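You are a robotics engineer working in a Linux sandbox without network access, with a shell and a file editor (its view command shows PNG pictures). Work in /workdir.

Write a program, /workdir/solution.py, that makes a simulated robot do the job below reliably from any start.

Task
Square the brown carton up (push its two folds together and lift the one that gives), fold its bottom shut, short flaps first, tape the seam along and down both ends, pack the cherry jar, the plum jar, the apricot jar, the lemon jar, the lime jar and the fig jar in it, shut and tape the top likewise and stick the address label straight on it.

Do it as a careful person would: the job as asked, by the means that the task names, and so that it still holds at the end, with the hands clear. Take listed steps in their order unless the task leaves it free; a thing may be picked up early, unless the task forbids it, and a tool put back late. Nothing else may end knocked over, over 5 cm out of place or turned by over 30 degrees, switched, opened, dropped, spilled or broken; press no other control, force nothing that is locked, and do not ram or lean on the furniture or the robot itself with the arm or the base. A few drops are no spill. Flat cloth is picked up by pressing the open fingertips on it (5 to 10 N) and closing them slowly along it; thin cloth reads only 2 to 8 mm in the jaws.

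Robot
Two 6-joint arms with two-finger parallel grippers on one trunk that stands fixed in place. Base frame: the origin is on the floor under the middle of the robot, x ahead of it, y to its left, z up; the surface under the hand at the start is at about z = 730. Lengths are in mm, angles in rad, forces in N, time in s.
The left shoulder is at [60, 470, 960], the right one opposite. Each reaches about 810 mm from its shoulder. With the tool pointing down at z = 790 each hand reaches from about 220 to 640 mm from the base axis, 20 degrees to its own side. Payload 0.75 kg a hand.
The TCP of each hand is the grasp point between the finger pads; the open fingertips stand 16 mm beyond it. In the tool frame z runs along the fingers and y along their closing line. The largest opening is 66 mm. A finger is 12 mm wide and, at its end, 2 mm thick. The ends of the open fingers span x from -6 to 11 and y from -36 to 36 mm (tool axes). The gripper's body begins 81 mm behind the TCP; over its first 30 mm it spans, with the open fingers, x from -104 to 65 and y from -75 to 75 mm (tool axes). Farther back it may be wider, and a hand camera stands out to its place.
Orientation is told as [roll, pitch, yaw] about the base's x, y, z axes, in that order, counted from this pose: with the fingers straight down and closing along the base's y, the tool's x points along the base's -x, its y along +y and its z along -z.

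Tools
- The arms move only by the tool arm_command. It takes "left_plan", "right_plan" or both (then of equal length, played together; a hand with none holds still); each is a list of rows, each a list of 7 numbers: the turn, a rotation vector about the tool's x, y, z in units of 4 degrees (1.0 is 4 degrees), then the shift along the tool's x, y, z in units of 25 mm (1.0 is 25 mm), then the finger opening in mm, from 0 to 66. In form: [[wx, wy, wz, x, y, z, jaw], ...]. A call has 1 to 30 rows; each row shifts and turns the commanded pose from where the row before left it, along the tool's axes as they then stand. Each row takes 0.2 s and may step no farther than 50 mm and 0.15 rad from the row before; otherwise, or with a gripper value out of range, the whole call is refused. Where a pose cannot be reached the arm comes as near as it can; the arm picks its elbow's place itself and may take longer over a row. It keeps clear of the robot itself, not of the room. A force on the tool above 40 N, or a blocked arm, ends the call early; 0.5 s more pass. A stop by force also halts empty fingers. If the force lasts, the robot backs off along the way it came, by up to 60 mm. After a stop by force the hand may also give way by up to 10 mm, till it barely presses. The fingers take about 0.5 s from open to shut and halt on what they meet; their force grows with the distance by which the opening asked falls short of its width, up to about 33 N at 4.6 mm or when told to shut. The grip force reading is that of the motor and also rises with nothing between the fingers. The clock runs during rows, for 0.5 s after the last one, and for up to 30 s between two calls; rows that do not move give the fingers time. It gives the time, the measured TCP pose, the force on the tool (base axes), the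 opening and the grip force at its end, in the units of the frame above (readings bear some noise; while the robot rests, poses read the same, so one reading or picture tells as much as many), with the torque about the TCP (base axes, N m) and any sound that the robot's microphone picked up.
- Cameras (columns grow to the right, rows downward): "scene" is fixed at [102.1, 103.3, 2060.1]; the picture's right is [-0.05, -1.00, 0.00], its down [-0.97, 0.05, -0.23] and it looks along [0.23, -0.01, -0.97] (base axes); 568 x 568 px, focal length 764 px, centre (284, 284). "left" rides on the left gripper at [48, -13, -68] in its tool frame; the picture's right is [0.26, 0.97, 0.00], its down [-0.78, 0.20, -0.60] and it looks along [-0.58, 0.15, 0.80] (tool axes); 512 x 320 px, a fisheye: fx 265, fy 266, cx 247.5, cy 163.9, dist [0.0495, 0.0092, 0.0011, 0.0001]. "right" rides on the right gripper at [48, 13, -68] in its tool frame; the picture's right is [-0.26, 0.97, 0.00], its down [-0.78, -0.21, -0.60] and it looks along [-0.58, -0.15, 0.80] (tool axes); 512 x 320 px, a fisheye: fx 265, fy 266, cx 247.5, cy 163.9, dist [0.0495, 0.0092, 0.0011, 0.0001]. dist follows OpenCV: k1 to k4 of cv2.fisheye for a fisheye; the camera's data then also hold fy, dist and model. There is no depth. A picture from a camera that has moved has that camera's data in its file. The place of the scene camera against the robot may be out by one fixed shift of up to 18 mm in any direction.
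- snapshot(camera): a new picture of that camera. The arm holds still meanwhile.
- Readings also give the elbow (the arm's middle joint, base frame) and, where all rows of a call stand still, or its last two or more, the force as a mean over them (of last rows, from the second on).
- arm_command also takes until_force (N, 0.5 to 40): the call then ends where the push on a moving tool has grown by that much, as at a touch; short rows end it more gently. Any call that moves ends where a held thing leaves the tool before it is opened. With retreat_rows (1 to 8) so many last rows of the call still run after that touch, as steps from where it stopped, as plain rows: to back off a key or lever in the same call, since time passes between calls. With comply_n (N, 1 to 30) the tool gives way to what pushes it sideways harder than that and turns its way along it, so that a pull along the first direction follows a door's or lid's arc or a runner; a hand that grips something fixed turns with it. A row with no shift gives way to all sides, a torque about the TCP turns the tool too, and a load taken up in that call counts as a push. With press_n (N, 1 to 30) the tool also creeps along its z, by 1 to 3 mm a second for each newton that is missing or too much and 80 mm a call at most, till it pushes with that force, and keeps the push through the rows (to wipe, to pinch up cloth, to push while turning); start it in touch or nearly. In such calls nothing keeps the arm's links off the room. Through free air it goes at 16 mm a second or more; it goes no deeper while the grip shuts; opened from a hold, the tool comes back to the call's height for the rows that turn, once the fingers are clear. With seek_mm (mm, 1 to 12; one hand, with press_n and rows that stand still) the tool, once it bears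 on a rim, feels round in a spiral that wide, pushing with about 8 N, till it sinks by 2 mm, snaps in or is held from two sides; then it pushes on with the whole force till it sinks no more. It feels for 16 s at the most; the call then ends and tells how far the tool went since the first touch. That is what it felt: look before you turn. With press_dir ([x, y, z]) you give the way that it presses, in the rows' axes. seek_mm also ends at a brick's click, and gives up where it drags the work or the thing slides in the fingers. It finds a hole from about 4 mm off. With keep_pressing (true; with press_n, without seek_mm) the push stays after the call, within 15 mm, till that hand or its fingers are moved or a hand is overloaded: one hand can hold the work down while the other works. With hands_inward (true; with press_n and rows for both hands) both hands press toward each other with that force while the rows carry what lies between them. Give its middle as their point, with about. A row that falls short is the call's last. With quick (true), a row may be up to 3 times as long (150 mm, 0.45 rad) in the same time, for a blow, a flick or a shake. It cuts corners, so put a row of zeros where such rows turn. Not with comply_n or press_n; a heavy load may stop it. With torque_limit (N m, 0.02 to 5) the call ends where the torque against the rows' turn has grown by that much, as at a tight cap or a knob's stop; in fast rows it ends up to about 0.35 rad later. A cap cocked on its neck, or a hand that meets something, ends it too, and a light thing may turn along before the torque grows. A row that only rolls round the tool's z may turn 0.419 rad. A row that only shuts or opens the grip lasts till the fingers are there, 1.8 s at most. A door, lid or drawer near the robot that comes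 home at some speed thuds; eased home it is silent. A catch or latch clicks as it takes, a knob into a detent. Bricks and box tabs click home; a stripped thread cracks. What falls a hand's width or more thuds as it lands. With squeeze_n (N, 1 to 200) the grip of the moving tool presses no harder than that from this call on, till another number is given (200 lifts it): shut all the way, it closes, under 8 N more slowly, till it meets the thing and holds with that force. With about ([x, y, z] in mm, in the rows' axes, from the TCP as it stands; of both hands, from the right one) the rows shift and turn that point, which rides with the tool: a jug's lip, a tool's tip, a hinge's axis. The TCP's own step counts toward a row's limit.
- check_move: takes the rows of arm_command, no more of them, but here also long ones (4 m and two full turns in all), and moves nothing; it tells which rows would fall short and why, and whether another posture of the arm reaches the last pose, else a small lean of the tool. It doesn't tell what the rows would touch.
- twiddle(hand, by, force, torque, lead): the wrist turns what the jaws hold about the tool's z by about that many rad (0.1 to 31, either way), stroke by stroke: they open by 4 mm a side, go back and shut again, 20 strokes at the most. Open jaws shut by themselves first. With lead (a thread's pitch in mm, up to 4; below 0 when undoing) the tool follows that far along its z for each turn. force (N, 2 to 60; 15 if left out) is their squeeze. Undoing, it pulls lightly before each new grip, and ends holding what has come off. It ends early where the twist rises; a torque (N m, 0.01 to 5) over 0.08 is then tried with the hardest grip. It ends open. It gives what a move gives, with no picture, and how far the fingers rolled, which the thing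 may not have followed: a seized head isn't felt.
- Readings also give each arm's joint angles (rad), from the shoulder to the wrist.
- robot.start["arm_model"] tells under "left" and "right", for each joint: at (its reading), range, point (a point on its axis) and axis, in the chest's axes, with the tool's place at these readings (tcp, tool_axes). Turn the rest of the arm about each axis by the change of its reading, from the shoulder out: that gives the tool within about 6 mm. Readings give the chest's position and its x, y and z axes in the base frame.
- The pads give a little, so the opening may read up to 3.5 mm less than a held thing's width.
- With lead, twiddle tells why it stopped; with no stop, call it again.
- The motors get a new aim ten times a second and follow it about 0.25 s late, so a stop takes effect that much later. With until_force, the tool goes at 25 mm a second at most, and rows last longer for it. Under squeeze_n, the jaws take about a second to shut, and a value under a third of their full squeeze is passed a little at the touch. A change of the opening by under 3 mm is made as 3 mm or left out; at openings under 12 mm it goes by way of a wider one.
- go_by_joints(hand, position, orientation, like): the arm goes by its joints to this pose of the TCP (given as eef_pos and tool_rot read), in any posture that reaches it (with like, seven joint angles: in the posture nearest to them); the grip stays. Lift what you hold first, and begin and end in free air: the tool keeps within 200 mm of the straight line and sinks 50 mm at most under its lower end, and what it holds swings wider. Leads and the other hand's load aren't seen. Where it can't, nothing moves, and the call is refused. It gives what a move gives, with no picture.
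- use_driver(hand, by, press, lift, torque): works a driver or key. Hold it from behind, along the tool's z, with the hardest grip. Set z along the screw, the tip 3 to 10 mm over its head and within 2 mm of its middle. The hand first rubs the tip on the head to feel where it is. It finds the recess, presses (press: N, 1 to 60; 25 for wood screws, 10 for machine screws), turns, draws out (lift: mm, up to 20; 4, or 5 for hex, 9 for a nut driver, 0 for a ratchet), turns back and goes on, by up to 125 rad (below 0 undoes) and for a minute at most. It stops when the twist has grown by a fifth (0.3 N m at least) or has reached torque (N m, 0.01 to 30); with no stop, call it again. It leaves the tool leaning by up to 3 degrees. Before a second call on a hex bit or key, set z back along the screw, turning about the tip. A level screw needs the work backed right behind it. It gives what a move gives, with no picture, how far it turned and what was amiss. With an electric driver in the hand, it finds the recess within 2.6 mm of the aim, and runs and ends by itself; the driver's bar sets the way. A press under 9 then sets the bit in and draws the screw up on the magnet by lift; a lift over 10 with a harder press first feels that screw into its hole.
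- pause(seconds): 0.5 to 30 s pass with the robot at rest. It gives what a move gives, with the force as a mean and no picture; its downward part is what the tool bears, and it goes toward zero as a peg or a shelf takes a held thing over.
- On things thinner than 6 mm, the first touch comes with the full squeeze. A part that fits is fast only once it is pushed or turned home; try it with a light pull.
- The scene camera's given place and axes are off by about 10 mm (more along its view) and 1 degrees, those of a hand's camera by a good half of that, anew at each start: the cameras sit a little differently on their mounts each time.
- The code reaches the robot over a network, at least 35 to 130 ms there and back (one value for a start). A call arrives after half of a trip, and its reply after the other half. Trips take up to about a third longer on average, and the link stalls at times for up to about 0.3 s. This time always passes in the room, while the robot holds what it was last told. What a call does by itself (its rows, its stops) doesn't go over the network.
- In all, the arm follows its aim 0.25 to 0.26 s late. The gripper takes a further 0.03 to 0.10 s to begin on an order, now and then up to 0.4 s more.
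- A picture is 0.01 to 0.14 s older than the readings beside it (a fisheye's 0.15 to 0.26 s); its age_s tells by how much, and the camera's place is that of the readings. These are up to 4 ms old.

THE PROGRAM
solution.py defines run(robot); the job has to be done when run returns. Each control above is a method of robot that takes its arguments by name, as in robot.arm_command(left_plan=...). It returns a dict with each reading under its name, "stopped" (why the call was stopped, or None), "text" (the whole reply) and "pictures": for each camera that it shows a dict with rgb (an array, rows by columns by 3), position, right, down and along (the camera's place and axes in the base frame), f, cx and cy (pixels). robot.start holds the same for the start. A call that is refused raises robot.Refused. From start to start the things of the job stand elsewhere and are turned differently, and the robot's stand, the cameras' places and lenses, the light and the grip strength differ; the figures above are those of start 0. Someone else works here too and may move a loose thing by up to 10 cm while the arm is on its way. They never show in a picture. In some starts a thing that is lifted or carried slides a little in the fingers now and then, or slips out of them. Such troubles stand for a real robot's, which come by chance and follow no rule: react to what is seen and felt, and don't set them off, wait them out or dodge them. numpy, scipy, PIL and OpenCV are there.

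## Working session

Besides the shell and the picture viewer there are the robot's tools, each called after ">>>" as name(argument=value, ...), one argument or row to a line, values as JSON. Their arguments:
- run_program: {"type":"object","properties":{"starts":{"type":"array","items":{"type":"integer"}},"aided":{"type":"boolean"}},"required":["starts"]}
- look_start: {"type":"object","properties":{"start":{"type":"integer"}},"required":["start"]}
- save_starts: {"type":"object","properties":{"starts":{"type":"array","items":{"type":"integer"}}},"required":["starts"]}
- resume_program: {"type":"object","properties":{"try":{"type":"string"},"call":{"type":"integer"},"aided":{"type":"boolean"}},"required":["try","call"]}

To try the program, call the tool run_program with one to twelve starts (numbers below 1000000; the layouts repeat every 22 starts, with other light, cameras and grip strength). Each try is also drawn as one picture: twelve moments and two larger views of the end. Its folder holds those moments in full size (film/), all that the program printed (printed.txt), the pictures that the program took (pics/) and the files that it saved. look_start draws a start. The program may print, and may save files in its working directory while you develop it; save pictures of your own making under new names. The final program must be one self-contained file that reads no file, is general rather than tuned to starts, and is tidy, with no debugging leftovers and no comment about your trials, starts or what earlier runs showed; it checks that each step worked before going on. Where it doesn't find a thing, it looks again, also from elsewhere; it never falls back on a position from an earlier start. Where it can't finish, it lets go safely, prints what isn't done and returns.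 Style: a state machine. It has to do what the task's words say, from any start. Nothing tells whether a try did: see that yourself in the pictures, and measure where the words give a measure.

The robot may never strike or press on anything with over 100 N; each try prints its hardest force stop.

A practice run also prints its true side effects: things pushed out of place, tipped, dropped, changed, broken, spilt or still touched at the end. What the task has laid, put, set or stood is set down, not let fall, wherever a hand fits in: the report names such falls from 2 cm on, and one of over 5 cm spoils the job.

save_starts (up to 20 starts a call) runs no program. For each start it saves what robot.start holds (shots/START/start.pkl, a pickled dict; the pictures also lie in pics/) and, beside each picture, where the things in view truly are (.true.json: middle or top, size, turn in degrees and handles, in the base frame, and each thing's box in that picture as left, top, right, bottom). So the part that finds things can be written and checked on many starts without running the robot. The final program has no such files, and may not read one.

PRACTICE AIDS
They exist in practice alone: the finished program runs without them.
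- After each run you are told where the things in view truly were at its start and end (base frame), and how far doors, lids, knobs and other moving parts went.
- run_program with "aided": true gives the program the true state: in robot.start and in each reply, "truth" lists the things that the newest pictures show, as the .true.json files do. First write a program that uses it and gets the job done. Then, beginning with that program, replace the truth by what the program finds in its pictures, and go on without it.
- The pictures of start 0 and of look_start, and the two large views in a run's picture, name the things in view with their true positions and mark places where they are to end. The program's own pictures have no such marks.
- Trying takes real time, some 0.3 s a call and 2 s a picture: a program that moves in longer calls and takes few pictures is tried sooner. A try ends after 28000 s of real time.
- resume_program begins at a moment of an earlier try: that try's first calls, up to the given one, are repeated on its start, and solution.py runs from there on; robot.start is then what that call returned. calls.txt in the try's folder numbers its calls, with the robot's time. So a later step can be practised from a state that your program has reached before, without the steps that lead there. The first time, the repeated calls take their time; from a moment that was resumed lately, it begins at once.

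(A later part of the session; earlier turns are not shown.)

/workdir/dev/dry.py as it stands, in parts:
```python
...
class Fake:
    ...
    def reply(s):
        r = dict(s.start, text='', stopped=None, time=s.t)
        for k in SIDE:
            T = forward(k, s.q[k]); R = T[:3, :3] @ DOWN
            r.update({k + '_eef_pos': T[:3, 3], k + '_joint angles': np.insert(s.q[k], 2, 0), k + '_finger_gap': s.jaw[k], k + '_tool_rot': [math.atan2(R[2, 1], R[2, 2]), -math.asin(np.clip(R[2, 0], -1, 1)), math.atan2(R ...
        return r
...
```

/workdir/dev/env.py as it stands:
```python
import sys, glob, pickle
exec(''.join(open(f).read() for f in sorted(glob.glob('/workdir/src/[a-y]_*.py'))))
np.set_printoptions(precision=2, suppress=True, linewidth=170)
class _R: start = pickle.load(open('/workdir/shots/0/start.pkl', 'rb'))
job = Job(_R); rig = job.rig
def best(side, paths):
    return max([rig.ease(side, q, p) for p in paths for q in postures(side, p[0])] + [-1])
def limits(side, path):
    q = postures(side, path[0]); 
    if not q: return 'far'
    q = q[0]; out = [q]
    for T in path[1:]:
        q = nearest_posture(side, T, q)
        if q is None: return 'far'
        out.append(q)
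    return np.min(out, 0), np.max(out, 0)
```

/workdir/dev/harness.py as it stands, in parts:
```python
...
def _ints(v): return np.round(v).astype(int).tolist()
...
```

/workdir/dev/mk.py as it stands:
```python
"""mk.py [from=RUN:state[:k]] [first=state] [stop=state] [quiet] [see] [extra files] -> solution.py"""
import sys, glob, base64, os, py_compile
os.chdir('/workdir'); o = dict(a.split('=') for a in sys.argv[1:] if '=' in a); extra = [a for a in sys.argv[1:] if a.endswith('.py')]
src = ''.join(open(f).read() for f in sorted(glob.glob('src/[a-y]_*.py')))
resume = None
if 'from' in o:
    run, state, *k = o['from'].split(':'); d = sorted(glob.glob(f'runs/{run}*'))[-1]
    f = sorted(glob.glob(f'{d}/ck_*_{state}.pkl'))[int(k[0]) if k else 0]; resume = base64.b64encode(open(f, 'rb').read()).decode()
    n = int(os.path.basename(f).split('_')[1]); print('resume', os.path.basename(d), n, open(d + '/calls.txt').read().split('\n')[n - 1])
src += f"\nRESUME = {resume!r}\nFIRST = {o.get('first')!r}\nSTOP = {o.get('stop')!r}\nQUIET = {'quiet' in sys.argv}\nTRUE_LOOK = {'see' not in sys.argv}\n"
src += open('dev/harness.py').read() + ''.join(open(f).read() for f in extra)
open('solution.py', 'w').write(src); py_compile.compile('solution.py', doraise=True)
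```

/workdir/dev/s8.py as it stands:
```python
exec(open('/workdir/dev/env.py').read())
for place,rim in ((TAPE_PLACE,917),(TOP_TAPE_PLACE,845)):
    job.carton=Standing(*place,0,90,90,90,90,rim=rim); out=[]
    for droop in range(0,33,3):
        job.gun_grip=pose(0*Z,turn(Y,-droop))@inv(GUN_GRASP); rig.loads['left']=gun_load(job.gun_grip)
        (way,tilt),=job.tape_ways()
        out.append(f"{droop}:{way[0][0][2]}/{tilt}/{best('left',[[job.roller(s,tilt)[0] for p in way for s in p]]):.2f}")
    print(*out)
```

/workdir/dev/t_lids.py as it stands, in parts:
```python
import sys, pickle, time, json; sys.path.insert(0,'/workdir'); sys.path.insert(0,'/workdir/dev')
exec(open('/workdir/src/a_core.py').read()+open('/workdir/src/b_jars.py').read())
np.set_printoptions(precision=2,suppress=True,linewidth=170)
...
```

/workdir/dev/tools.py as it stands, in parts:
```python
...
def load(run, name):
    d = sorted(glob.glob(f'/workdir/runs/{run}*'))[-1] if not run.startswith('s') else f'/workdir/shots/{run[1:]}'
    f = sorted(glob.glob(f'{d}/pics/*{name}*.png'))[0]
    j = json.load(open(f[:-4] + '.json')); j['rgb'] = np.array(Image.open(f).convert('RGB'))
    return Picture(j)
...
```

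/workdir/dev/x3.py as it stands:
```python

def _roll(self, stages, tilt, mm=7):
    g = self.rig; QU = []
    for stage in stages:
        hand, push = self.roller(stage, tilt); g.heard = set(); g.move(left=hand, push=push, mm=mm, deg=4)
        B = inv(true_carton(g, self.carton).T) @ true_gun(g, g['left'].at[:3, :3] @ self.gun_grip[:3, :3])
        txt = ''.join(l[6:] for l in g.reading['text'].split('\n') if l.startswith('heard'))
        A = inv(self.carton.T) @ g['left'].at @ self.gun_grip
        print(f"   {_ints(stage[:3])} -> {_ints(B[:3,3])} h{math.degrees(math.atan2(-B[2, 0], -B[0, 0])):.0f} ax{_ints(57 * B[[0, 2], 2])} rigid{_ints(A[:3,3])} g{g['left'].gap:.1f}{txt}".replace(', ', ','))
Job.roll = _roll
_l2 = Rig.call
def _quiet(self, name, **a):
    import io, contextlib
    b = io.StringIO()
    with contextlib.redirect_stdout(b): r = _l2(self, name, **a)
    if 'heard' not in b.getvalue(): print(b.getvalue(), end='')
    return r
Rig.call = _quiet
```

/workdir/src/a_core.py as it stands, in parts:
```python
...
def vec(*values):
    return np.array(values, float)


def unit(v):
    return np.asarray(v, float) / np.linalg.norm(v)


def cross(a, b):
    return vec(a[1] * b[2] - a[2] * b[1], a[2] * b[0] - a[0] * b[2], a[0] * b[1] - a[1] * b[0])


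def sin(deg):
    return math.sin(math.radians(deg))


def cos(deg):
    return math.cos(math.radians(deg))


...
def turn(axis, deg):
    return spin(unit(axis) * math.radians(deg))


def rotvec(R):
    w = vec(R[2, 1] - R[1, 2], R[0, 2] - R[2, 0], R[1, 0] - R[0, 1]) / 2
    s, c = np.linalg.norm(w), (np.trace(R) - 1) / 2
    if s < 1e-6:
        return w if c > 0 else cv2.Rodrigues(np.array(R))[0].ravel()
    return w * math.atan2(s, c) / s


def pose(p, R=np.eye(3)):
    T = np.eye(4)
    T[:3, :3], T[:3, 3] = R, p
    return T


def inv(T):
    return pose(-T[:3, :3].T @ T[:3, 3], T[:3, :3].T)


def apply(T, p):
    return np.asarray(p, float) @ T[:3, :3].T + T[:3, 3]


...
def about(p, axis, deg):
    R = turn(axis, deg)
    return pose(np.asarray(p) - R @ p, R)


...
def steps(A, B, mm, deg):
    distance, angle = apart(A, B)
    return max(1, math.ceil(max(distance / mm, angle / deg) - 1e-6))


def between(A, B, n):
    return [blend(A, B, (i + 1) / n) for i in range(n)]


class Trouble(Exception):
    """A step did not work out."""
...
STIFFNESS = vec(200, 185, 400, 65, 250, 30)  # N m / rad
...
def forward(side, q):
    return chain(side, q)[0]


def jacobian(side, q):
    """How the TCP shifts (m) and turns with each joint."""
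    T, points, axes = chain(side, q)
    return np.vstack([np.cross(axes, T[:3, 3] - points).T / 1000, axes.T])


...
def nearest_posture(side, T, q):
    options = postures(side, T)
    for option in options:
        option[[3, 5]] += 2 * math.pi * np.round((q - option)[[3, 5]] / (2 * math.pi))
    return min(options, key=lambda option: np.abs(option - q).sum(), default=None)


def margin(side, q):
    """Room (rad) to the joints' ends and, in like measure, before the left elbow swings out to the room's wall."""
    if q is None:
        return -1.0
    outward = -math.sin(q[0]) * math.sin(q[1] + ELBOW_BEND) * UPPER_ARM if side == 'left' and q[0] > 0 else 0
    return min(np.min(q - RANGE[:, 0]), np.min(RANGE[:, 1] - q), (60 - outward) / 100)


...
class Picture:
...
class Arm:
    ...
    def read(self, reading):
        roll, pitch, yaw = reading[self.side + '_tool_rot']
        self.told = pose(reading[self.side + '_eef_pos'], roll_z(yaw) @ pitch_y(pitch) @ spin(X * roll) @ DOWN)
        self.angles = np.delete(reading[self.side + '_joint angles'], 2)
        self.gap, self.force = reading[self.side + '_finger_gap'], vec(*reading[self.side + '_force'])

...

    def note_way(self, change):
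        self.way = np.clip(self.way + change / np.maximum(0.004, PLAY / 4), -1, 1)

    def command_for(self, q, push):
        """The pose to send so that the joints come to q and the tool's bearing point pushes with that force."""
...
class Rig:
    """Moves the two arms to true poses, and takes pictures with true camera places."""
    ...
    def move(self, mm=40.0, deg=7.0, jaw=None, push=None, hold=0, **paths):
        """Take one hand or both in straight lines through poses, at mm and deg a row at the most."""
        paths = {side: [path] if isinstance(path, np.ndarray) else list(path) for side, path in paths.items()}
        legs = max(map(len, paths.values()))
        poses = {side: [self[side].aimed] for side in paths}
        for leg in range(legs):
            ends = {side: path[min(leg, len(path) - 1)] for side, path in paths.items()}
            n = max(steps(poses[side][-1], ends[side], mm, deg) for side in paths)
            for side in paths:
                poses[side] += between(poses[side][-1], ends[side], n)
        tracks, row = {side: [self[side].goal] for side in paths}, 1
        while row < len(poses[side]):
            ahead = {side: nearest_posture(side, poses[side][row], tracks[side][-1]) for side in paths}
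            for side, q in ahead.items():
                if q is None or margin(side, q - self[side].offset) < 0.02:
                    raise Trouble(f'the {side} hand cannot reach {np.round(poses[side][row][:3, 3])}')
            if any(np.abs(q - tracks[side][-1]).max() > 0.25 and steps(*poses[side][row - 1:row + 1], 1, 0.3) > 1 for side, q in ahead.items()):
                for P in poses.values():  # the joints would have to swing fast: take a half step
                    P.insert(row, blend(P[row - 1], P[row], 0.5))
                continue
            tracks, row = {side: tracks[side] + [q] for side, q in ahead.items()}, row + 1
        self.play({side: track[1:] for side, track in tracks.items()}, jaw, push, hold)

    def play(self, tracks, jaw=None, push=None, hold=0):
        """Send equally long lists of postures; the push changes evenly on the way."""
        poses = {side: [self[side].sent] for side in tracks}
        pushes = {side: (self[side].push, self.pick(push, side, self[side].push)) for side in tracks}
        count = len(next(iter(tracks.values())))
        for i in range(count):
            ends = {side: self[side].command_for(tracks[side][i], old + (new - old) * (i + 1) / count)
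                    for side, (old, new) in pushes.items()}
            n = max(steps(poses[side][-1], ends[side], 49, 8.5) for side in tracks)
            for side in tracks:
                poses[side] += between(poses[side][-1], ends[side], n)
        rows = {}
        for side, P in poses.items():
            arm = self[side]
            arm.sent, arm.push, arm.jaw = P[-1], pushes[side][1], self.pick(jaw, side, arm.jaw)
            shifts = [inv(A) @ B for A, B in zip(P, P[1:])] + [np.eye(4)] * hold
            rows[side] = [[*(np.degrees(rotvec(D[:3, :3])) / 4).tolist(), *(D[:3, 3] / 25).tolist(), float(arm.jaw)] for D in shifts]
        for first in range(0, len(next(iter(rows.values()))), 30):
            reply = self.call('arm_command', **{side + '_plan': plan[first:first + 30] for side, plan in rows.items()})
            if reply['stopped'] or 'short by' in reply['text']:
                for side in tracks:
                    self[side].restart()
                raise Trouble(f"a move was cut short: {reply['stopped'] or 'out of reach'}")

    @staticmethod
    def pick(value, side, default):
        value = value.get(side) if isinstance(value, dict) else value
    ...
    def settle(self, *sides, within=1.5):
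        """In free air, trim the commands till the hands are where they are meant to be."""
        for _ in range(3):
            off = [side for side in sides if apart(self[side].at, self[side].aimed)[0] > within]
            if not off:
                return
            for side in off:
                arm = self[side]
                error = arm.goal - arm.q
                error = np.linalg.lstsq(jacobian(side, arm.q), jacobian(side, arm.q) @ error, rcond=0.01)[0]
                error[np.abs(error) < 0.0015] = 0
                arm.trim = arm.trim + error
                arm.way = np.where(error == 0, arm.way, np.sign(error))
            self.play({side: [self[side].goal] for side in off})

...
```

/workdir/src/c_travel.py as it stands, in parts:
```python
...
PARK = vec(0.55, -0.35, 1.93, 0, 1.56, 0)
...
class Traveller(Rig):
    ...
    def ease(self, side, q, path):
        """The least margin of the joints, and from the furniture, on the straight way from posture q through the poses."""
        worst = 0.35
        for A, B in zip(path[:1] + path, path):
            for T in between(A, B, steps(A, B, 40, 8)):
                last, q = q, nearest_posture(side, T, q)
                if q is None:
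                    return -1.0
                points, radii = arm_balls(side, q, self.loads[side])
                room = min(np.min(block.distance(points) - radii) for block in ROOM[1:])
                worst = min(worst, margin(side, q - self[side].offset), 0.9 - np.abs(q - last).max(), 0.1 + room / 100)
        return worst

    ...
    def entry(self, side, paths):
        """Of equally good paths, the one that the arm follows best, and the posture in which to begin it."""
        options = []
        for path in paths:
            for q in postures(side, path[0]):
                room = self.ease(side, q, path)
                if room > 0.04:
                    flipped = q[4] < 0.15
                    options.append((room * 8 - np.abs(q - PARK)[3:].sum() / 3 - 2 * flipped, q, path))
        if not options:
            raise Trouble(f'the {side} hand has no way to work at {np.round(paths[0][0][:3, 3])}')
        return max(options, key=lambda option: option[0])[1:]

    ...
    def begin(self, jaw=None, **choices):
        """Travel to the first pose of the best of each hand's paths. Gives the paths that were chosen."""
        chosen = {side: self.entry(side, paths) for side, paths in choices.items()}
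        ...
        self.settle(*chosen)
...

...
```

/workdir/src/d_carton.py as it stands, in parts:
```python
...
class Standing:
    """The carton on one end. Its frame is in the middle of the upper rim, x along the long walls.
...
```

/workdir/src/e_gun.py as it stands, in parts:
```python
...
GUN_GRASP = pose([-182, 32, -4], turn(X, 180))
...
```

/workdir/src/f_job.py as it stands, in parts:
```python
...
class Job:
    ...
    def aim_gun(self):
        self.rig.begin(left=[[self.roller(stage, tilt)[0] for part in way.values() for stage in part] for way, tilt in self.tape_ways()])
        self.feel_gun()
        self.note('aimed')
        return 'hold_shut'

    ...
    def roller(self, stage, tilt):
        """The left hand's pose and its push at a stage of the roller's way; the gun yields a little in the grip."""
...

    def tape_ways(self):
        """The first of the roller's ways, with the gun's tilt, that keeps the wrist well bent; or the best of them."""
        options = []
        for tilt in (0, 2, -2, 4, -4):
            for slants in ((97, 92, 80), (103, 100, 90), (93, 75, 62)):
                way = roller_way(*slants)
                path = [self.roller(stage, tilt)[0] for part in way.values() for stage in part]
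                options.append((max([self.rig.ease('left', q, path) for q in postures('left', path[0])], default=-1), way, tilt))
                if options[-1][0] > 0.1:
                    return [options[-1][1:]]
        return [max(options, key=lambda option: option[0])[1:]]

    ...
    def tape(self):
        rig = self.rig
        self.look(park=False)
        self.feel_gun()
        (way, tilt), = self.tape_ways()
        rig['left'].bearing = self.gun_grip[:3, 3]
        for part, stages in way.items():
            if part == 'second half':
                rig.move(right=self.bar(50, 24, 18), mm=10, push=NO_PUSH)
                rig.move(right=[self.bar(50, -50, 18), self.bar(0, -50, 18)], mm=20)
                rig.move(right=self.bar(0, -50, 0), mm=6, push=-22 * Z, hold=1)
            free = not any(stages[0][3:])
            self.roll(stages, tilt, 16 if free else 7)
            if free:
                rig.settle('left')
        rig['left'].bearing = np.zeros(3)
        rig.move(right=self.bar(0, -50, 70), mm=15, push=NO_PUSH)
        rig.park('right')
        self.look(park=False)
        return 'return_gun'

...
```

```bash
cd /workdir; cat >> dev/env.py <<'E'
import types
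M = types.ModuleType('sol'); sys.modules['sol'] = M; M.__dict__.update(globals())
def ck(run, state, k=0):
    global job, rig
    job, _ = pickle.load(open(sorted(glob.glob(f'/workdir/runs/{run}*/ck_*_{state}.pkl'))[k], 'rb')); rig = job.rig
    for a in rig.arms.values(): a.__dict__.setdefault('bearing', np.zeros(3))
def pic(f):
    d = pickle.load(open(f, 'rb')); p = Picture.__new__(Picture); p.__dict__.update(d['pic']); return p, d
E
cat > dev/s9.py <<'E'
exec(open('/workdir/dev/env.py').read())
ck('059','tape'); job.carton=Standing(358,48,27,0,90,90,90,90,rim=917); job.gun_grip=pose([176,36,45],turn(Y,-17)@inv(GUN_GRASP)[:3,:3])
(way,tilt),=job.tape_ways(); q=rig['left'].goal; print(tilt,q)
for k,part in way.items():
    for s in part:
        T=job.roller(s,tilt)[0]
        for P in between(forward('left',q),T,20): q=nearest_posture('left',P,q)
        print(k,s[:3],q)
for f in sorted(glob.glob('runs/064*/p_*.pkl')): print(f, pic(f)[1]['q']['left'])
E
python3 dev/s9.py
```

```text
0 [ 1.56 -0.05  1.97  1.06 -0.45 -1.09]
to near end (-165, 40, 97) [ 1.54  0.04  1.76  1.78 -0.47 -1.78]
to near end (-135, -60, 97) [ 1.47  0.13  2.    1.04 -0.45 -1.  ]
near end (-120.5, -60, 97) [ 1.44  0.12  2.02  1.   -0.45 -1.02]
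near end (-120.5, -40, 97) [ 1.44  0.08  1.99  1.13 -0.41 -1.16]
near end (-120.5, 0, 97) [ 1.44  0.03  1.91  1.43 -0.38 -1.49]
to top (-126, 14, 97) [ 1.44  0.01  1.88  1.56 -0.36 -1.57]
to top (-116, 30, 92) [ 1.36 -0.03  1.86  1.76 -0.26 -1.72]
to top (-96, 24, 92) [ 1.3  -0.04  1.89  1.68 -0.2  -1.66]
first half (-96, 14.5, 92) [ 1.3  -0.04  1.92  1.53 -0.19 -1.48]
first half (0, 14.5, 86.0) [ 0.93 -0.04  1.92 -1.57 -0.18  1.59]
second half (114, 14.5, 80) [ 0.57  0.11  1.73 -1.7  -0.57  1.72]
to far end (128, 14, 63.333333333333336) [ 0.4   0.27  1.54 -1.71 -0.81  1.97]
to far end (134, -2, 42) [ 0.27  0.52  1.34 -1.63 -1.03  2.2 ]
to far end (130, -8, 30) [ 0.22  0.66  1.26 -1.57 -1.11  2.32]
far end (120.5, -8, 30) [ 0.23  0.64  1.3  -1.54 -1.11  2.33]
far end (120.5, -40, 30) [ 0.23  0.68  1.33 -1.51 -1.11  2.24]
far end (120.5, -64, 30) [ 0.23  0.72  1.35 -1.48 -1.12  2.18]
cut (120.5, -60, 56) [ 0.36  0.42  1.61 -1.5  -0.89  1.83]
away (150, -45, 50) [ 0.28  0.52  1.43 -1.59 -0.97  1.98]
away (150, 70, 50) [ 0.28  0.43  1.18 -1.81 -1.02  2.38]
runs/064_start0/p_188_scene.pkl [ 1.56 -0.06  1.96  1.08 -0.45 -1.1 ]
runs/064_start0/p_190_left.pkl [ 1.56 -0.06  1.96  1.08 -0.45 -1.1 ]
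runs/064_start0/p_213_scene.pkl [ 0.1   0.81  1.01  1.6   2.19 -0.69]
```

```bash
cd /workdir; cat > dev/x4.py <<'E'

def _probe(self):
    g = self.rig; arm = g['left']; q0 = nearest_posture('left', arm.sent, arm.angles); T0 = arm.sent
    qs = q0.copy(); qs[4] = 0; S = forward('left', qs); wrist = apply(S, [0, 0, -200])
    w0 = rotvec(T0[:3, :3] @ S[:3, :3].T); e1 = unit(w0); e2 = cross(S[:3, 2], e1)
    for step in (0.008, 0.016, 0.03, 0.06):
        out = []
        for m in (0, 0.01, 0.02, 0.035, 0.05, 0.07, 0.1, 0.14, -0.035, -0.07):
            n = min(12, int(0.3 / step))
            P = [T0] + [about(wrist, w, math.degrees(np.linalg.norm(w))) @ S for w in [a * e1 + m * e2 + 1e-7 for a in [*np.linspace(0.45, n * step, 6)[1:-1], *(np.arange(n, -n - 1, -1) * step)]]]
            rows = [[*(np.degrees(rotvec(D[:3, :3])) / 4).tolist(), *(D[:3, 3] / 25).tolist(), 0.0] for D in [inv(A) @ B for A, B in zip(P, P[1:])]]
            t = g.robot.check_move(left_plan=rows)['text']
            if step == 0.016 and m in (0, 0.035): print(t[:300])
            import re; r = re.search(r'short by ([\d.]+) mm and ([\d.]+)', t)
            out.append(f"{m}:{r.group(2) if r else 'ok'}")
        print(step, *out)
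    return 'end'
Job.probe = _probe
E
python3 dev/mk.py from=059:tape first=probe dev/x4.py
```

```text
resume 059_start0 187 187 349.5 s snapshot
```

>>> resume_program(
  try="059_start0",
  call=187,
  aided=true,
)

```text
start 0: the program ran to its end; ended at 354 s after 40 calls; force stops 0; side effects: pc carton front bottom is still touched; pc gun is still touched; pc carton back bottom is still touched; picture: runs/065_start0/film.png
truly, at the start (base frame, mm): cherry jar middle [352.0, -91.0, 753.0], turned 42.0 degrees; brown carton inside top [357.0, 255.0, 808.0], turned -90.0 degrees; plum jar middle [296.0, -181.0, 753.0], turned 144.0 degrees; apricot jar middle [512.0, -121.0, 753.0], turned -179.0 degrees; lemon jar middle [577.0, 97.0, 753.0], turned -28.0 degrees; lime jar middle [504.0, -38.0, 753.0], turned -81.0 degrees; fig jar middle [438.0, -191.0, 753.0], turned 176.0 degrees; address label middle [624.0, -114.0, 805.0], turned -76.0 degrees; brown carton back wall middle [406.0, 105.0, 741.0], turned to 178.0 degrees (shut 90.0, open 0.0); brown carton back bottom flap middle [312.0, 105.0, 741.0], turned to 0.0 degrees (shut 90.0, open 0.0); brown carton right wall middle [406.0, 75.0, 734.0], turned to 2.0 degrees (shut 90.0, open 0.0); brown carton right bottom flap middle [316.0, 75.0, 734.0], turned to -0.0 degrees (shut 90.0, open 0.0); brown carton back top flap middle [500.0, 105.0, 741.0], turned to 0.0 degrees (shut 90.0, open 0.0); brown carton left wall middle [407.0, 285.0, 738.0], turned to 2.0 degrees (shut 90.0, open 0.0); brown carton front bottom flap middle [313.0, 255.0, 732.0], turned to 0.0 degrees (shut 90.0, open 0.0); brown carton left bottom flap middle [317.0, 285.0, 738.0], turned to 0.0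 degrees (shut 90.0, open 0.0)
truly, at the end (base frame, mm): brown carton middle [321.0, 113.0, 861.0], turned -152.0 degrees; cherry jar middle [281.0, -117.0, 753.0], turned 42.0 degrees; brown carton inside top [356.0, 45.0, 911.0], turned -152.0 degrees; plum jar middle [296.0, -181.0, 753.0], turned 144.0 degrees; apricot jar middle [512.0, -121.0, 753.0], turned -179.0 degrees; lemon jar middle [577.0, 97.0, 753.0], turned -28.0 degrees; lime jar middle [504.0, -38.0, 753.0], turned -81.0 degrees; fig jar middle [438.0, -191.0, 753.0], turned 176.0 degrees; address label middle [624.0, -114.0, 805.0], turned -76.0 degrees; brown carton left bottom flap middle [417.0, 76.0, 913.0], turned to 90.0 degrees (shut 90.0, open 0.0); brown carton front bottom flap middle [338.0, 79.0, 917.0], turned to 90.3 degrees (shut 90.0, open 0.0); red tape gun middle [126.0, -47.0, 1103.0], turned -36.0 degrees; brown carton back bottom flap middle [374.0, 10.0, 919.0], turned to 86.8 degrees (shut 90.0, open 0.0); brown carton left wall middle [451.0, 94.0, 861.0], turned to 89.8 degrees (shut 90.0, open 0.0); brown carton right bottom flap middle [295.0, 13.0, 913.0], turned to 90.0 degrees (shut 90.0, open 0.0); brown carton back wall middle [391.0, -24.0, 861.0], turned to 90.2 degrees (shut 90.0, open 0.0)
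truly, parts that move: brown carton back wall turns from 90 (shut) to 0 (open) degrees: 178 at the start, 90.2 to 178 on the way, 90.2 at the end; brown carton back bottom flap turns from 90 (shut) to 0 (open) degrees: 0 at the start, 0 to 86.8 on the way, 86.8 at the end; brown carton right wall turns from 90 (shut) to 0 (open) degrees: 2 at the start, 2 to 2 on the way, 2 at the end; brown carton right bottom flap turns from 90 (shut) to 0 (open) degrees: -0 at the start, -0 to 90 on the way, 90 at the end; brown carton back top flap turns from 90 (shut) to 0 (open) degrees: 0 at the start, 0 to 0 on the way, 0 at the end; brown carton left wall turns from 90 (shut) to 0 (open) degrees: 2 at the start, 2 to 89.8 on the way, 89.8 at the end; brown carton front bottom flap turns from 90 (shut) to 0 (open) degrees: 0 at the start, 0 to 90.3 on the way, 90.3 at the end; brown carton left bottom flap turns from 90 (shut) to 0 (open) degrees: 0 at the start, 0 to 90 on the way, 90 at the end
probe @187
0.008 0:ok 0.01:ok 0.02:ok 0.035:ok 0.05:ok 0.07:ok 0.1:ok 0.14:ok -0.035:ok -0.07:ok
every row is in reach
every row is in reach
0.016 0:ok 0.01:ok 0.02:ok 0.035:ok 0.05:ok 0.07:ok 0.1:ok 0.14:ok -0.035:ok -0.07:ok
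0.03 0:ok 0.01:0.017 0.02:0.017 0.035:0.017 0.05:ok 0.07:ok 0.1:ok 0.14:ok -0.035:0.017 -0.07:0.035
0.06 0:ok 0.01:0.052 0.02:0.052 0.035:0.035 0.05:0.035 0.07:0.035 0.1:ok 0.14:ok -0.035:0.017 -0.07:0.035
```

```bash
cd /workdir; python3 - <<'E'
s=open('src/a_core.py').read()
s=s.replace('''            if any(np.abs(q - tracks[side][-1]).max() > 0.25 and steps(*poses[side][row - 1:row + 1], 1, 0.3) > 1 for side, q in ahead.items()):
                for P in poses.values():  # the joints would have to swing fast: take a half step
''','''            if any(hasty(tracks[side][-1], q) and steps(*poses[side][row - 1:row + 1], 1, 0.3) > 1 for side, q in ahead.items()):
                for P in poses.values():
''')
s=s.replace('''def margin(side, q):''','''def hasty(a, b):
    """Whether the step between two postures is too long for one row; a nearly straight wrist needs very short ones."""
    bend = abs(a[4] * np.exp(1j * a[3]) - b[4] * np.exp(1j * b[3]))
    return np.abs(a - b).max() > 0.3 or min(abs(a[4]), abs(b[4])) < 0.13 and bend > 0.013


def margin(side, q):''')
s=s.replace('''                raise Trouble(f"a move was cut short: {reply['stopped'] or 'out of reach'}")
''','''                raise Trouble(f"a move was cut short: {reply['stopped'] or 'out of reach'}")
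        for side in tracks:
            self[side].follow_wrist()
''')
s=s.replace('''    def note_way(self''','''    def follow_wrist(self):
        """A wrist that came near straight may have gone on bent the other way."""
        if np.abs(self.goal - self.q).max() > 1.5:
            self.goal, self.trim = nearest_posture(self.side, self.aimed, self.q), np.zeros(6)

    def note_way(self''')
s=s.replace('''                error = arm.goal - arm.q
                error = np.linalg.lstsq(jacobian(side, arm.q), jacobian(side, arm.q) @ error, rcond=0.01)[0]
''','''                wanted, now = arm.aimed, arm.at
                miss = np.append((wanted - now)[:3, 3] / 1000, rotvec(wanted[:3, :3] @ now[:3, :3].T))
                error = np.clip(np.linalg.lstsq(jacobian(side, arm.goal), miss, rcond=0.03)[0], -0.05, 0.05)
''')
open('src/a_core.py','w').write(s)
E
python3 - <<'E'
exec(open('/workdir/dev/env.py').read())
for q in (PARK, vec(1.3,-.04,1.9,1.5,-.2,-1.5), vec(.2,.7,1.3,-1.5,-1.1,2.3), vec(1,.9,.7,0,1.5,0)): print(np.linalg.svd(jacobian('left',q))[1]/np.linalg.svd(jacobian('left',q))[1][0])
E
python3 dev/mk.py from=059:tape dev/x3.py
```

```text
[1.   0.81 0.58 0.16 0.1  0.1 ]
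[1.   0.93 0.82 0.14 0.13 0.02]
[1.   0.85 0.62 0.19 0.16 0.07]
[1.   0.81 0.56 0.22 0.21 0.03]
resume 059_start0 187 187 349.5 s snapshot
```

>>> resume_program(
  try="059_start0",
  call=187,
  aided=true,
)

```text
start 0: the program ran to its end; ended at 370 s after 16 calls; force stops 0; side effects: pc carton front bottom is still touched; pc gun is still touched; picture: runs/066_start0/film.png
truly, at the start (base frame, mm): cherry jar middle [352.0, -91.0, 753.0], turned 42.0 degrees; brown carton inside top [357.0, 255.0, 808.0], turned -90.0 degrees; plum jar middle [296.0, -181.0, 753.0], turned 144.0 degrees; apricot jar middle [512.0, -121.0, 753.0], turned -179.0 degrees; lemon jar middle [577.0, 97.0, 753.0], turned -28.0 degrees; lime jar middle [504.0, -38.0, 753.0], turned -81.0 degrees; fig jar middle [438.0, -191.0, 753.0], turned 176.0 degrees; address label middle [624.0, -114.0, 805.0], turned -76.0 degrees; brown carton back wall middle [406.0, 105.0, 741.0], turned to 178.0 degrees (shut 90.0, open 0.0); brown carton back bottom flap middle [312.0, 105.0, 741.0], turned to 0.0 degrees (shut 90.0, open 0.0); brown carton right wall middle [406.0, 75.0, 734.0], turned to 2.0 degrees (shut 90.0, open 0.0); brown carton right bottom flap middle [316.0, 75.0, 734.0], turned to -0.0 degrees (shut 90.0, open 0.0); brown carton back top flap middle [500.0, 105.0, 741.0], turned to 0.0 degrees (shut 90.0, open 0.0); brown carton left wall middle [407.0, 285.0, 738.0], turned to 2.0 degrees (shut 90.0, open 0.0); brown carton front bottom flap middle [313.0, 255.0, 732.0], turned to 0.0 degrees (shut 90.0, open 0.0); brown carton left bottom flap middle [317.0, 285.0, 738.0], turned to 0.0 degrees (shut 90.0, open 0.0)
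truly, at the end (base frame, mm): brown carton middle [319.0, 117.0, 861.0], turned -152.0 degrees; cherry jar middle [281.0, -117.0, 753.0], turned 42.0 degrees; brown carton inside top [354.0, 49.0, 911.0], turned -152.0 degrees; plum jar middle [296.0, -181.0, 753.0], turned 144.0 degrees; apricot jar middle [512.0, -121.0, 753.0], turned -179.0 degrees; lemon jar middle [577.0, 97.0, 753.0], turned -28.0 degrees; lime jar middle [504.0, -38.0, 753.0], turned -81.0 degrees; fig jar middle [438.0, -191.0, 753.0], turned 176.0 degrees; address label middle [624.0, -114.0, 805.0], turned -76.0 degrees; brown carton left bottom flap middle [415.0, 80.0, 913.0], turned to 90.3 degrees (shut 90.0, open 0.0); brown carton front bottom flap middle [337.0, 83.0, 917.0], turned to 90.4 degrees (shut 90.0, open 0.0); brown carton back bottom flap middle [372.0, 14.0, 917.0], turned to 90.3 degrees (shut 90.0, open 0.0); red tape gun middle [276.0, 5.0, 1074.0], turned -141.0 degrees; brown carton left wall middle [449.0, 98.0, 861.0], turned to 89.8 degrees (shut 90.0, open 0.0); brown carton right bottom flap middle [293.0, 17.0, 913.0], turned to 90.3 degrees (shut 90.0, open 0.0); brown carton back wall middle [390.0, -20.0, 861.0], turned to 90.2 degrees (shut 90.0, open 0.0)
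truly, parts that move: brown carton back wall turns from 90 (shut) to 0 (open) degrees: 178 at the start, 90.2 to 178 on the way, 90.2 at the end; brown carton back bottom flap turns from 90 (shut) to 0 (open) degrees: 0 at the start, 0 to 90.3 on the way, 90.3 at the end; brown carton right wall turns from 90 (shut) to 0 (open) degrees: 2 at the start, 2 to 2 on the way, 2 at the end; brown carton right bottom flap turns from 90 (shut) to 0 (open) degrees: -0 at the start, -0 to 90.3 on the way, 90.3 at the end; brown carton back top flap turns from 90 (shut) to 0 (open) degrees: 0 at the start, 0 to 0 on the way, 0 at the end; brown carton left wall turns from 90 (shut) to 0 (open) degrees: 2 at the start, 2 to 89.8 on the way, 89.8 at the end; brown carton front bottom flap turns from 90 (shut) to 0 (open) degrees: 0 at the start, 0 to 90.4 on the way, 90.4 at the end; brown carton left bottom flap turns from 90 (shut) to 0 (open) degrees: 0 at the start, 0 to 90.3 on the way, 90.3 at the end
tape @187
  [349] look S[358,48,27,0,90,90,90,87] t[0.0,0.0,916.93]
  grip [176, 36, 45] [0, -17, 2]
   [-165,40,97] -> [-165,-3,45] h97 ax[0,-1] rigid[-165,-3,46] g21.6
   [-135,-60,97] -> [-134,-2,-56] h96 ax[-1,0] rigid[-134,-2,-55] g21.6
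   [-120,-60,97] -> [-119,0,-63] h98 ax[0,0] rigid[-114,1,-60] g22.0
   [-120,-40,97] -> [-118,0,-46] h98 ax[0,0] rigid[-112,2,-42] g22.0 rip
   [-120,0,97] -> [-118,-1,-6] h97 ax[0,0] rigid[-111,0,-2] g22.0 rip
   [-126,14,97] -> [-127,-5,7] h97 ax[1,-2] rigid[-127,0,9] g21.6
   [-116,30,92] -> [-119,-6,23] h92 ax[0,-2] rigid[-117,0,26] g21.6
   [-96,24,92] -> [-100,-5,18] h91 ax[0,-2] rigid[-98,1,21] g21.6
   [-96,14,92] -> [-99,-7,14] h91 ax[0,-1] rigid[-99,0,16] g22.0 rip
TROUBLE a move was cut short: out of reach [1325, 1482, 396, 420]
  [370] at L e[0,1,0] 0d F[-1,-3,4] g22 R e[4,-1,-3] 1d F[-1,-1,26] g30 S[356,52,28,0,90,90,90,90] t[0.0,0.0,916.91] roller[-44,-2,14] h88 ax[0,0]
```

```bash
cd /workdir; tail -5 runs/066_start0/calls.txt; python3 - <<'E'
exec(open('/workdir/dev/env.py').read())
for f in sorted(glob.glob('runs/066*/p_*.pkl')): print(f, pic(f)[1]['q']['left'])
ck('059','tape'); job.carton=Standing(358,48,27,0,90,90,90,90,rim=917); job.gun_grip=pose([176,36,45],turn(Y,-17)@inv(GUN_GRASP)[:3,:3])
print(np.degrees(rig['left'].offset))
(way,tilt),=job.tape_ways(); q=rig['left'].goal; arm=rig['left']; arm.bearing=job.gun_grip[:3,3]
def play(tracks,jaw=None,push=None,hold=0):
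    global log
    log=[]
    for q in tracks['left']:
        T=arm.command_for(q,push); log.append((q,T))
rig.play=play
for k,part in way.items():
    for s in part:
        T,p=job.roller(s,tilt); rig.move(left=T,push=p,mm=7,deg=4)
    if k=='first half': break
c=nearest_posture('left',log[0][1],log[0][0])
for q,T in log: c=nearest_posture('left',T,c); print(q[3:].round(3), c[3:].round(3))
E
```

```text
199 362.8 s arm_command
200 363.6 s arm_command
201 364.6 s arm_command
202 369.7 s arm_command
203 369.8 s snapshot
runs/066_start0/p_188_scene.pkl [ 1.56 -0.06  1.96  1.08 -0.45 -1.1 ]
runs/066_start0/p_190_left.pkl [ 1.56 -0.06  1.96  1.08 -0.45 -1.1 ]
runs/066_start0/p_203_scene.pkl [ 1.09 -0.06  1.93  1.29  0.01 -1.22]
[-0.54 -0.29  0.46  0.64  0.2  -6.39]
[ 1.51 -0.17 -1.47] [ 1.53 -0.16 -1.36]
[ 1.5  -0.15 -1.46] [ 1.52 -0.14 -1.35]
[ 1.49 -0.14 -1.45] [ 1.51 -0.12 -1.34]
[ 1.48 -0.13 -1.44] [ 1.5  -0.11 -1.33]
[ 1.47 -0.12 -1.43] [ 1.49 -0.1  -1.32]
[ 1.46 -0.11 -1.42] [ 1.47 -0.09 -1.31]
[ 1.44 -0.1  -1.4 ] [ 1.46 -0.08 -1.29]
[ 1.42 -0.09 -1.38] [ 1.44 -0.07 -1.27]
[ 1.4  -0.07 -1.36] [ 1.42 -0.06 -1.25]
[ 1.37 -0.06 -1.33] [ 1.38 -0.05 -1.22]
[ 1.32 -0.05 -1.29] [ 1.34 -0.04 -1.18]
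[ 1.26 -0.04 -1.22] [ 1.27 -0.03 -1.11]
[ 1.15 -0.03 -1.11] [ 1.17 -0.01 -1.01]
[ 0.94 -0.02 -0.91] [ 0.96 -0.   -0.8 ]
[ 0.75 -0.02 -0.71] [ 0.76  0.   -0.61]
[ 0.45 -0.01 -0.41] [ 0.47  0.01 -0.31]
[ 0.25 -0.01 -0.22] [ 0.27  0.01 -0.11]
[ 0.03 -0.01  0.01] [0.04 0.01 0.12]
[-0.2  -0.01  0.24] [-0.19  0.01  0.34]
[-0.41 -0.01  0.45] [-0.4   0.01  0.56]
[-0.59 -0.01  0.63] [-0.58  0.    0.74]
[-0.74 -0.02  0.78] [-0.73 -0.    0.88]
[-0.95 -0.02  0.99] [-0.94 -0.01  1.09]
[-1.18 -0.03  1.22] [-1.17 -0.02  1.32]
[-1.3  -0.04  1.33] [-1.28 -0.03  1.44]
[-1.37 -0.05  1.4 ] [-1.35 -0.05  1.5 ]
[-1.41 -0.06  1.44] [-1.4  -0.06  1.55]
[-1.44 -0.07  1.47] [-1.43 -0.07  1.58]
[-1.47 -0.08  1.5 ] [-1.46 -0.08  1.6 ]
[-1.49 -0.1   1.52] [-1.48 -0.09  1.62]
[-1.5  -0.11  1.53] [-1.49 -0.1   1.64]
[-1.52 -0.12  1.54] [-1.5  -0.11  1.65]
[-1.53 -0.13  1.56] [-1.52 -0.12  1.66]
[-1.54 -0.14  1.57] [-1.53 -0.13  1.67]
[-1.55 -0.16  1.58] [-1.54 -0.16  1.69]
[-1.57 -0.18  1.59] [-1.56 -0.18  1.7 ]
```

```bash
cd /workdir; python3 - <<'E'
s=open('src/a_core.py').read()
a=s.index("def hasty(a, b)"); b=s.index("def margin(side, q)")
s=s[:a]+'''def wrist_bend(a, b):
    """On the step between two postures: the least bend of the wrist, and how much the hand swings about it."""
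    first, last = (q[4] * vec(math.cos(q[3]), math.sin(q[3])) for q in (a, b))
    swing = last - first
    return np.linalg.norm(first + swing * np.clip(-first @ swing / (swing @ swing + 1e-12), 0, 1)), np.linalg.norm(swing)


def hasty(a, b):
    """Whether the step between two postures is too long for one row; a nearly straight wrist needs very short ones."""
    bend, swing = wrist_bend(a, b)
    return np.abs(a - b).max() > 0.3 or bend < 0.13 and swing > 0.015


'''+s[b:]
open('src/a_core.py','w').write(s)
s=open('src/c_travel.py').read()
s=s.replace("0.9 - np.abs(q - last).max(), 0.1 + room / 100)","2 * wrist_bend(last, q)[0] - 0.1, 0.1 + room / 100)")
s=s.replace('''"""The least margin of the joints, and from the furniture, on the straight way from posture q through the poses."""''','''"""The least margin from the joints' ends, a straight wrist and the furniture on the way from posture q through the poses."""''')
open('src/c_travel.py','w').write(s)
s=open('dev/s8.py').read().replace("way[0][0][2]","way['near end'][0][2]").replace("for p in way for","for p in way.values() for").replace("range(0,33,3)","range(6,30,2)")
open('dev/s8.py','w').write(s)
E
timeout 300 python3 dev/s8.py; python3 dev/mk.py from=059:tape dev/x3.py
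```

```text
6:97/0/0.28 8:97/0/0.28 10:97/0/0.28 12:97/0/0.23 14:97/0/0.11 16:97/-2/0.11 18:93/2/0.11 20:93/0/0.11 22:97/0/0.15 24:97/0/0.27 26:97/0/0.28 28:97/0/0.28
6:93/0/0.16 8:93/0/0.16 10:93/0/0.16 12:93/0/0.16 14:93/0/0.16 16:93/0/0.16 18:93/0/0.16 20:93/-2/0.14 22:93/-2/0.11 24:97/4/0.10 26:93/2/0.13 28:93/0/0.11
resume 059_start0 187 187 349.5 s snapshot
```

>>> resume_program(
  try="059_start0",
  call=187,
  aided=true,
)

```text
start 0: the program ran to its end; ended at 368 s after 18 calls; force stops 0; side effects: pc carton front bottom is still touched; pc gun is still touched; pc gun does not stay where it was left; picture: runs/067_start0/film.png
truly, at the start (base frame, mm): cherry jar middle [352.0, -91.0, 753.0], turned 42.0 degrees; brown carton inside top [357.0, 255.0, 808.0], turned -90.0 degrees; plum jar middle [296.0, -181.0, 753.0], turned 144.0 degrees; apricot jar middle [512.0, -121.0, 753.0], turned -179.0 degrees; lemon jar middle [577.0, 97.0, 753.0], turned -28.0 degrees; lime jar middle [504.0, -38.0, 753.0], turned -81.0 degrees; fig jar middle [438.0, -191.0, 753.0], turned 176.0 degrees; address label middle [624.0, -114.0, 805.0], turned -76.0 degrees; brown carton back wall middle [406.0, 105.0, 741.0], turned to 178.0 degrees (shut 90.0, open 0.0); brown carton back bottom flap middle [312.0, 105.0, 741.0], turned to 0.0 degrees (shut 90.0, open 0.0); brown carton right wall middle [406.0, 75.0, 734.0], turned to 2.0 degrees (shut 90.0, open 0.0); brown carton right bottom flap middle [316.0, 75.0, 734.0], turned to -0.0 degrees (shut 90.0, open 0.0); brown carton back top flap middle [500.0, 105.0, 741.0], turned to 0.0 degrees (shut 90.0, open 0.0); brown carton left wall middle [407.0, 285.0, 738.0], turned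 to 2.0 degrees (shut 90.0, open 0.0); brown carton front bottom flap middle [313.0, 255.0, 732.0], turned to 0.0 degrees (shut 90.0, open 0.0); brown carton left bottom flap middle [317.0, 285.0, 738.0], turned to 0.0 degrees (shut 90.0, open 0.0)
truly, at the end (base frame, mm): brown carton middle [320.0, 115.0, 861.0], turned -152.0 degrees; cherry jar middle [281.0, -117.0, 753.0], turned 42.0 degrees; brown carton inside top [355.0, 47.0, 911.0], turned -152.0 degrees; plum jar middle [296.0, -181.0, 753.0], turned 144.0 degrees; apricot jar middle [512.0, -121.0, 753.0], turned -179.0 degrees; lemon jar middle [577.0, 97.0, 753.0], turned -28.0 degrees; lime jar middle [504.0, -38.0, 753.0], turned -81.0 degrees; fig jar middle [438.0, -191.0, 753.0], turned 176.0 degrees; address label middle [624.0, -114.0, 805.0], turned -76.0 degrees; brown carton left bottom flap middle [416.0, 79.0, 913.0], turned to 90.0 degrees (shut 90.0, open 0.0); brown carton front bottom flap middle [337.0, 81.0, 917.0], turned to 90.3 degrees (shut 90.0, open 0.0); brown carton back bottom flap middle [373.0, 13.0, 918.0], turned to 89.2 degrees (shut 90.0, open 0.0); red tape gun middle [217.0, -42.0, 1051.0], turned 163.0 degrees; brown carton left wall middle [450.0, 96.0, 861.0], turned to 89.8 degrees (shut 90.0, open 0.0); brown carton right bottom flap middle [294.0, 15.0, 913.0], turned to 90.0 degrees (shut 90.0, open 0.0); brown carton front top flap middle [320.0, 115.0, 768.0], turned to 0.7 degrees (shut 90.0, open 0.0)
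truly, parts that move: brown carton back wall turns from 90 (shut) to 0 (open) degrees: 178 at the start, 90.2 to 178 on the way, 90.2 at the end; brown carton back bottom flap turns from 90 (shut) to 0 (open) degrees: 0 at the start, 0 to 89.2 on the way, 89.2 at the end; brown carton right wall turns from 90 (shut) to 0 (open) degrees: 2 at the start, 2 to 2 on the way, 2 at the end; brown carton right bottom flap turns from 90 (shut) to 0 (open) degrees: -0 at the start, -0 to 90 on the way, 90 at the end; brown carton back top flap turns from 90 (shut) to 0 (open) degrees: 0 at the start, 0 to 0 on the way, 0 at the end; brown carton left wall turns from 90 (shut) to 0 (open) degrees: 2 at the start, 2 to 89.8 on the way, 89.8 at the end; brown carton front bottom flap turns from 90 (shut) to 0 (open) degrees: 0 at the start, 0 to 90.3 on the way, 90.3 at the end; brown carton left bottom flap turns from 90 (shut) to 0 (open) degrees: 0 at the start, 0 to 90 on the way, 90 at the end
tape @187
  [349] look S[358,48,27,0,90,90,90,87] t[0.0,0.0,916.93]
  grip [176, 36, 45] [0, -17, 2]
   [-165,40,97] -> [-166,-2,45] h96 ax[0,3] rigid[-164,-2,48] g21.6
   [-135,-60,97] -> [-134,-3,-56] h96 ax[-1,4] rigid[-135,-3,-54] g21.6
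   [-120,-60,97] -> [-119,2,-66] h98 ax[0,4] rigid[-113,3,-62] g22.0
   [-120,-40,97] -> [-120,-1,-47] h97 ax[0,4] rigid[-111,2,-42] g22.4 rip
   [-120,0,97] -> [-120,-1,-7] h97 ax[0,4] rigid[-111,1,-2] g22.4 rip
   [-126,14,97] -> [-122,-7,7] h98 ax[0,1] rigid[-122,1,10] g21.6
   [-116,30,92] -> [-114,-8,24] h93 ax[0,1] rigid[-114,1,27] g21.6
   [-96,24,92] -> [-96,-8,18] h92 ax[0,1] rigid[-96,1,21] g21.6
   [-96,14,92] -> [-120,-7,-9] h87 ax[0,3] rigid[-119,4,-5] g21.6 rip
TROUBLE the left hand cannot reach [ 298.   -9. 1112.] [1332, 1489, 397]
  [368] at L e[-8,-6,-18] 4d F[-3,-2,-3] g22 R e[4,0,-3] 1d F[-1,0,25] g30 S[357,50,28,0,90,90,90,89] t[0.0,0.0,916.92] roller[-120,-7,-9] h87 ax[0,3]
```

```bash
cd /workdir; cat > dev/s9.py <<'E'
exec(open('/workdir/dev/env.py').read())
ck('059','tape'); job.carton=Standing(358,48,27,0,90,90,90,90,rim=917); job.gun_grip=pose([176,36,45],turn(Y,-17)@inv(GUN_GRASP)[:3,:3])
(way,tilt),=job.tape_ways(); q=rig['left'].goal; print(tilt,q); Rc=job.carton.T[:3,:3]
for k,part in way.items():
    for s in part:
        T=job.roller(s,tilt)[0]
        for P in between(forward('left',q),T,20): q=nearest_posture('left',P,q)
        J=jacobian('left',q); r=T[:3,:3]@job.gun_grip[:3,3]/1000; Jr=J[:3]+np.cross(J[3:].T,r).T; C=Rc.T@Jr@np.diag(1/STIFFNESS)@Jr.T@Rc*1000
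        print(k,s[:3],q, 'Cz',C[2],'Cu',C[0])
for f in sorted(glob.glob('runs/067*/p_*.pkl')): print(f, pic(f)[1]['q']['left'])
E
python3 dev/s9.py
```

```text
4 [ 1.56 -0.05  1.97  1.06 -0.45 -1.09]
to near end (-165, 40, 97) [ 1.52  0.08  1.66  2.03 -0.48 -2.04] Cz [ 0.52 -0.55  2.16] Cu [ 3.09 -0.43  0.52]
to near end (-135, -60, 97) [ 1.45  0.15  1.92  1.28 -0.38 -1.25] Cz [ 0.36 -0.84  2.05] Cu [ 2.76 -0.34  0.36]
near end (-120.5, -60, 97) [ 1.42  0.14  1.94  1.26 -0.37 -1.28] Cz [ 0.44 -0.84  2.09] Cu [ 2.7  -0.28  0.44]
near end (-120.5, -40, 97) [ 1.42  0.11  1.9   1.42 -0.36 -1.45] Cz [ 0.48 -0.77  2.1 ] Cu [ 2.78 -0.28  0.48]
near end (-120.5, 0, 97) [ 1.42  0.06  1.82  1.76 -0.36 -1.82] Cz [ 0.53 -0.64  2.13] Cu [ 2.93 -0.25  0.53]
to top (-126, 14, 97) [ 1.43  0.05  1.79  1.89 -0.36 -1.91] Cz [ 0.47 -0.59  2.1 ] Cu [ 3.03 -0.29  0.47]
to top (-116, 30, 92) [ 1.34  0.01  1.77  2.18 -0.29 -2.14] Cz [ 0.33 -0.52  2.05] Cu [ 3.15 -0.21  0.33]
to top (-96, 24, 92) [ 1.29 -0.    1.8   2.22 -0.24 -2.19] Cz [ 0.32 -0.54  2.04] Cu [ 3.12 -0.12  0.32]
first half (-96, 14.5, 92) [ 1.29  0.01  1.83  2.12 -0.21 -2.09] Cz [ 0.28 -0.55  2.02] Cu [ 3.12 -0.13  0.28]
first half (0, 14.5, 86.0) [ 0.94 -0.    1.82  4.11 -0.21 -4.08] Cz [ 0.24 -0.51  2.01] Cu [3.17 0.08 0.24]
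second half (114, 14.5, 80) [ 0.59  0.15  1.63  4.36 -0.56 -4.34] Cz [ 0.01 -0.54  2.15] Cu [3.18 0.6  0.01]
to far end (128, 14, 63.333333333333336) [ 0.42  0.31  1.45  4.42 -0.8  -4.15] Cz [-0.44 -0.67  2.32] Cu [ 2.98  0.67 -0.44]
to far end (134, -2, 42) [ 0.29  0.54  1.27  4.55 -1.01 -3.96] Cz [-0.65 -0.79  2.74] Cu [ 2.42  0.56 -0.65]
to far end (130, -8, 30) [ 0.24  0.67  1.2   4.62 -1.08 -3.85] Cz [-0.57 -0.79  3.  ] Cu [ 2.08  0.45 -0.57]
far end (120.5, -8, 30) [ 0.25  0.65  1.24  4.64 -1.08 -3.84] Cz [-0.56 -0.78  3.01] Cu [ 2.02  0.39 -0.56]
far end (120.5, -40, 30) [ 0.25  0.69  1.28  4.69 -1.08 -3.93] Cz [-0.44 -0.86  2.96] Cu [ 2.03  0.35 -0.44]
far end (120.5, -64, 30) [ 0.25  0.72  1.3   4.72 -1.08 -3.99] Cz [-0.35 -0.91  2.92] Cu [ 2.04  0.31 -0.35]
cut (120.5, -60, 56) [ 0.38  0.44  1.54  4.66 -0.85 -4.31] Cz [-0.38 -0.89  2.39] Cu [ 2.66  0.47 -0.38]
away (150, -45, 50) [ 0.3   0.54  1.35  4.58 -0.94 -4.17] Cz [-0.44 -0.88  2.56] Cu [ 2.61  0.59 -0.44]
away (150, 70, 50) [ 0.3   0.48  1.07  4.35 -1.03 -3.77] Cz [-0.88 -0.56  2.64] Cu [ 2.74  0.72 -0.88]
runs/067_start0/p_188_scene.pkl [ 1.56 -0.06  1.96  1.08 -0.45 -1.1 ]
runs/067_start0/p_190_left.pkl [ 1.56 -0.06  1.96  1.08 -0.45 -1.1 ]
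runs/067_start0/p_205_scene.pkl [ 1.29  0.04  1.82  2.17 -0.2  -2.04]
```

```bash
cd /workdir; cat >> dev/x3.py <<'E'
_settle = Rig.settle
def _st(self, *sides, **k):
    _settle(self, *sides, **k); a = self['left']; print('   settled', a.trim.round(3), (a.q - a.goal).round(3), _ints((a.at - a.aimed)[:3, 3]), 'cmd-told', (nearest_posture('left', a.sent, a.angles) - a.angles).round(3))
Rig.settle = _st
E
python3 - <<'E'
s=open('/workdir/src/f_job.py').read()
s=s.replace('''    def tape_ways(self):
        """The first of the roller's ways, with the gun's tilt, that keeps the wrist well bent; or the best of them."""
''','''    def tape_way(self):
        """The first of the roller's ways, with the gun's tilt, that keeps the wrist well bent; or the best of them."""
''')
s=s.replace("return [options[-1][1:]]","return options[-1][1:]").replace("return [max(options, key=lambda option: option[0])[1:]]","return max(options, key=lambda option: option[0])[1:]")
s=s.replace("        (way, tilt), = self.tape_ways()\n","        way, tilt = self.tape_way()\n        rig.begin(left=[[self.roller(stage, tilt)[0] for part in way.values() for stage in part]])\n")
s=s.replace("        self.rig.begin(left=[[self.roller(stage, tilt)[0] for part in way.values() for stage in part] for way, tilt in self.tape_ways()])\n","        way, tilt = self.tape_way()\n        self.rig.begin(left=[[self.roller(stage, tilt)[0] for part in way.values() for stage in part]])\n")
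open('/workdir/src/f_job.py','w').write(s)
E
python3 dev/mk.py from=059:tape dev/x3.py
```

```text
resume 059_start0 187 187 349.5 s snapshot
```

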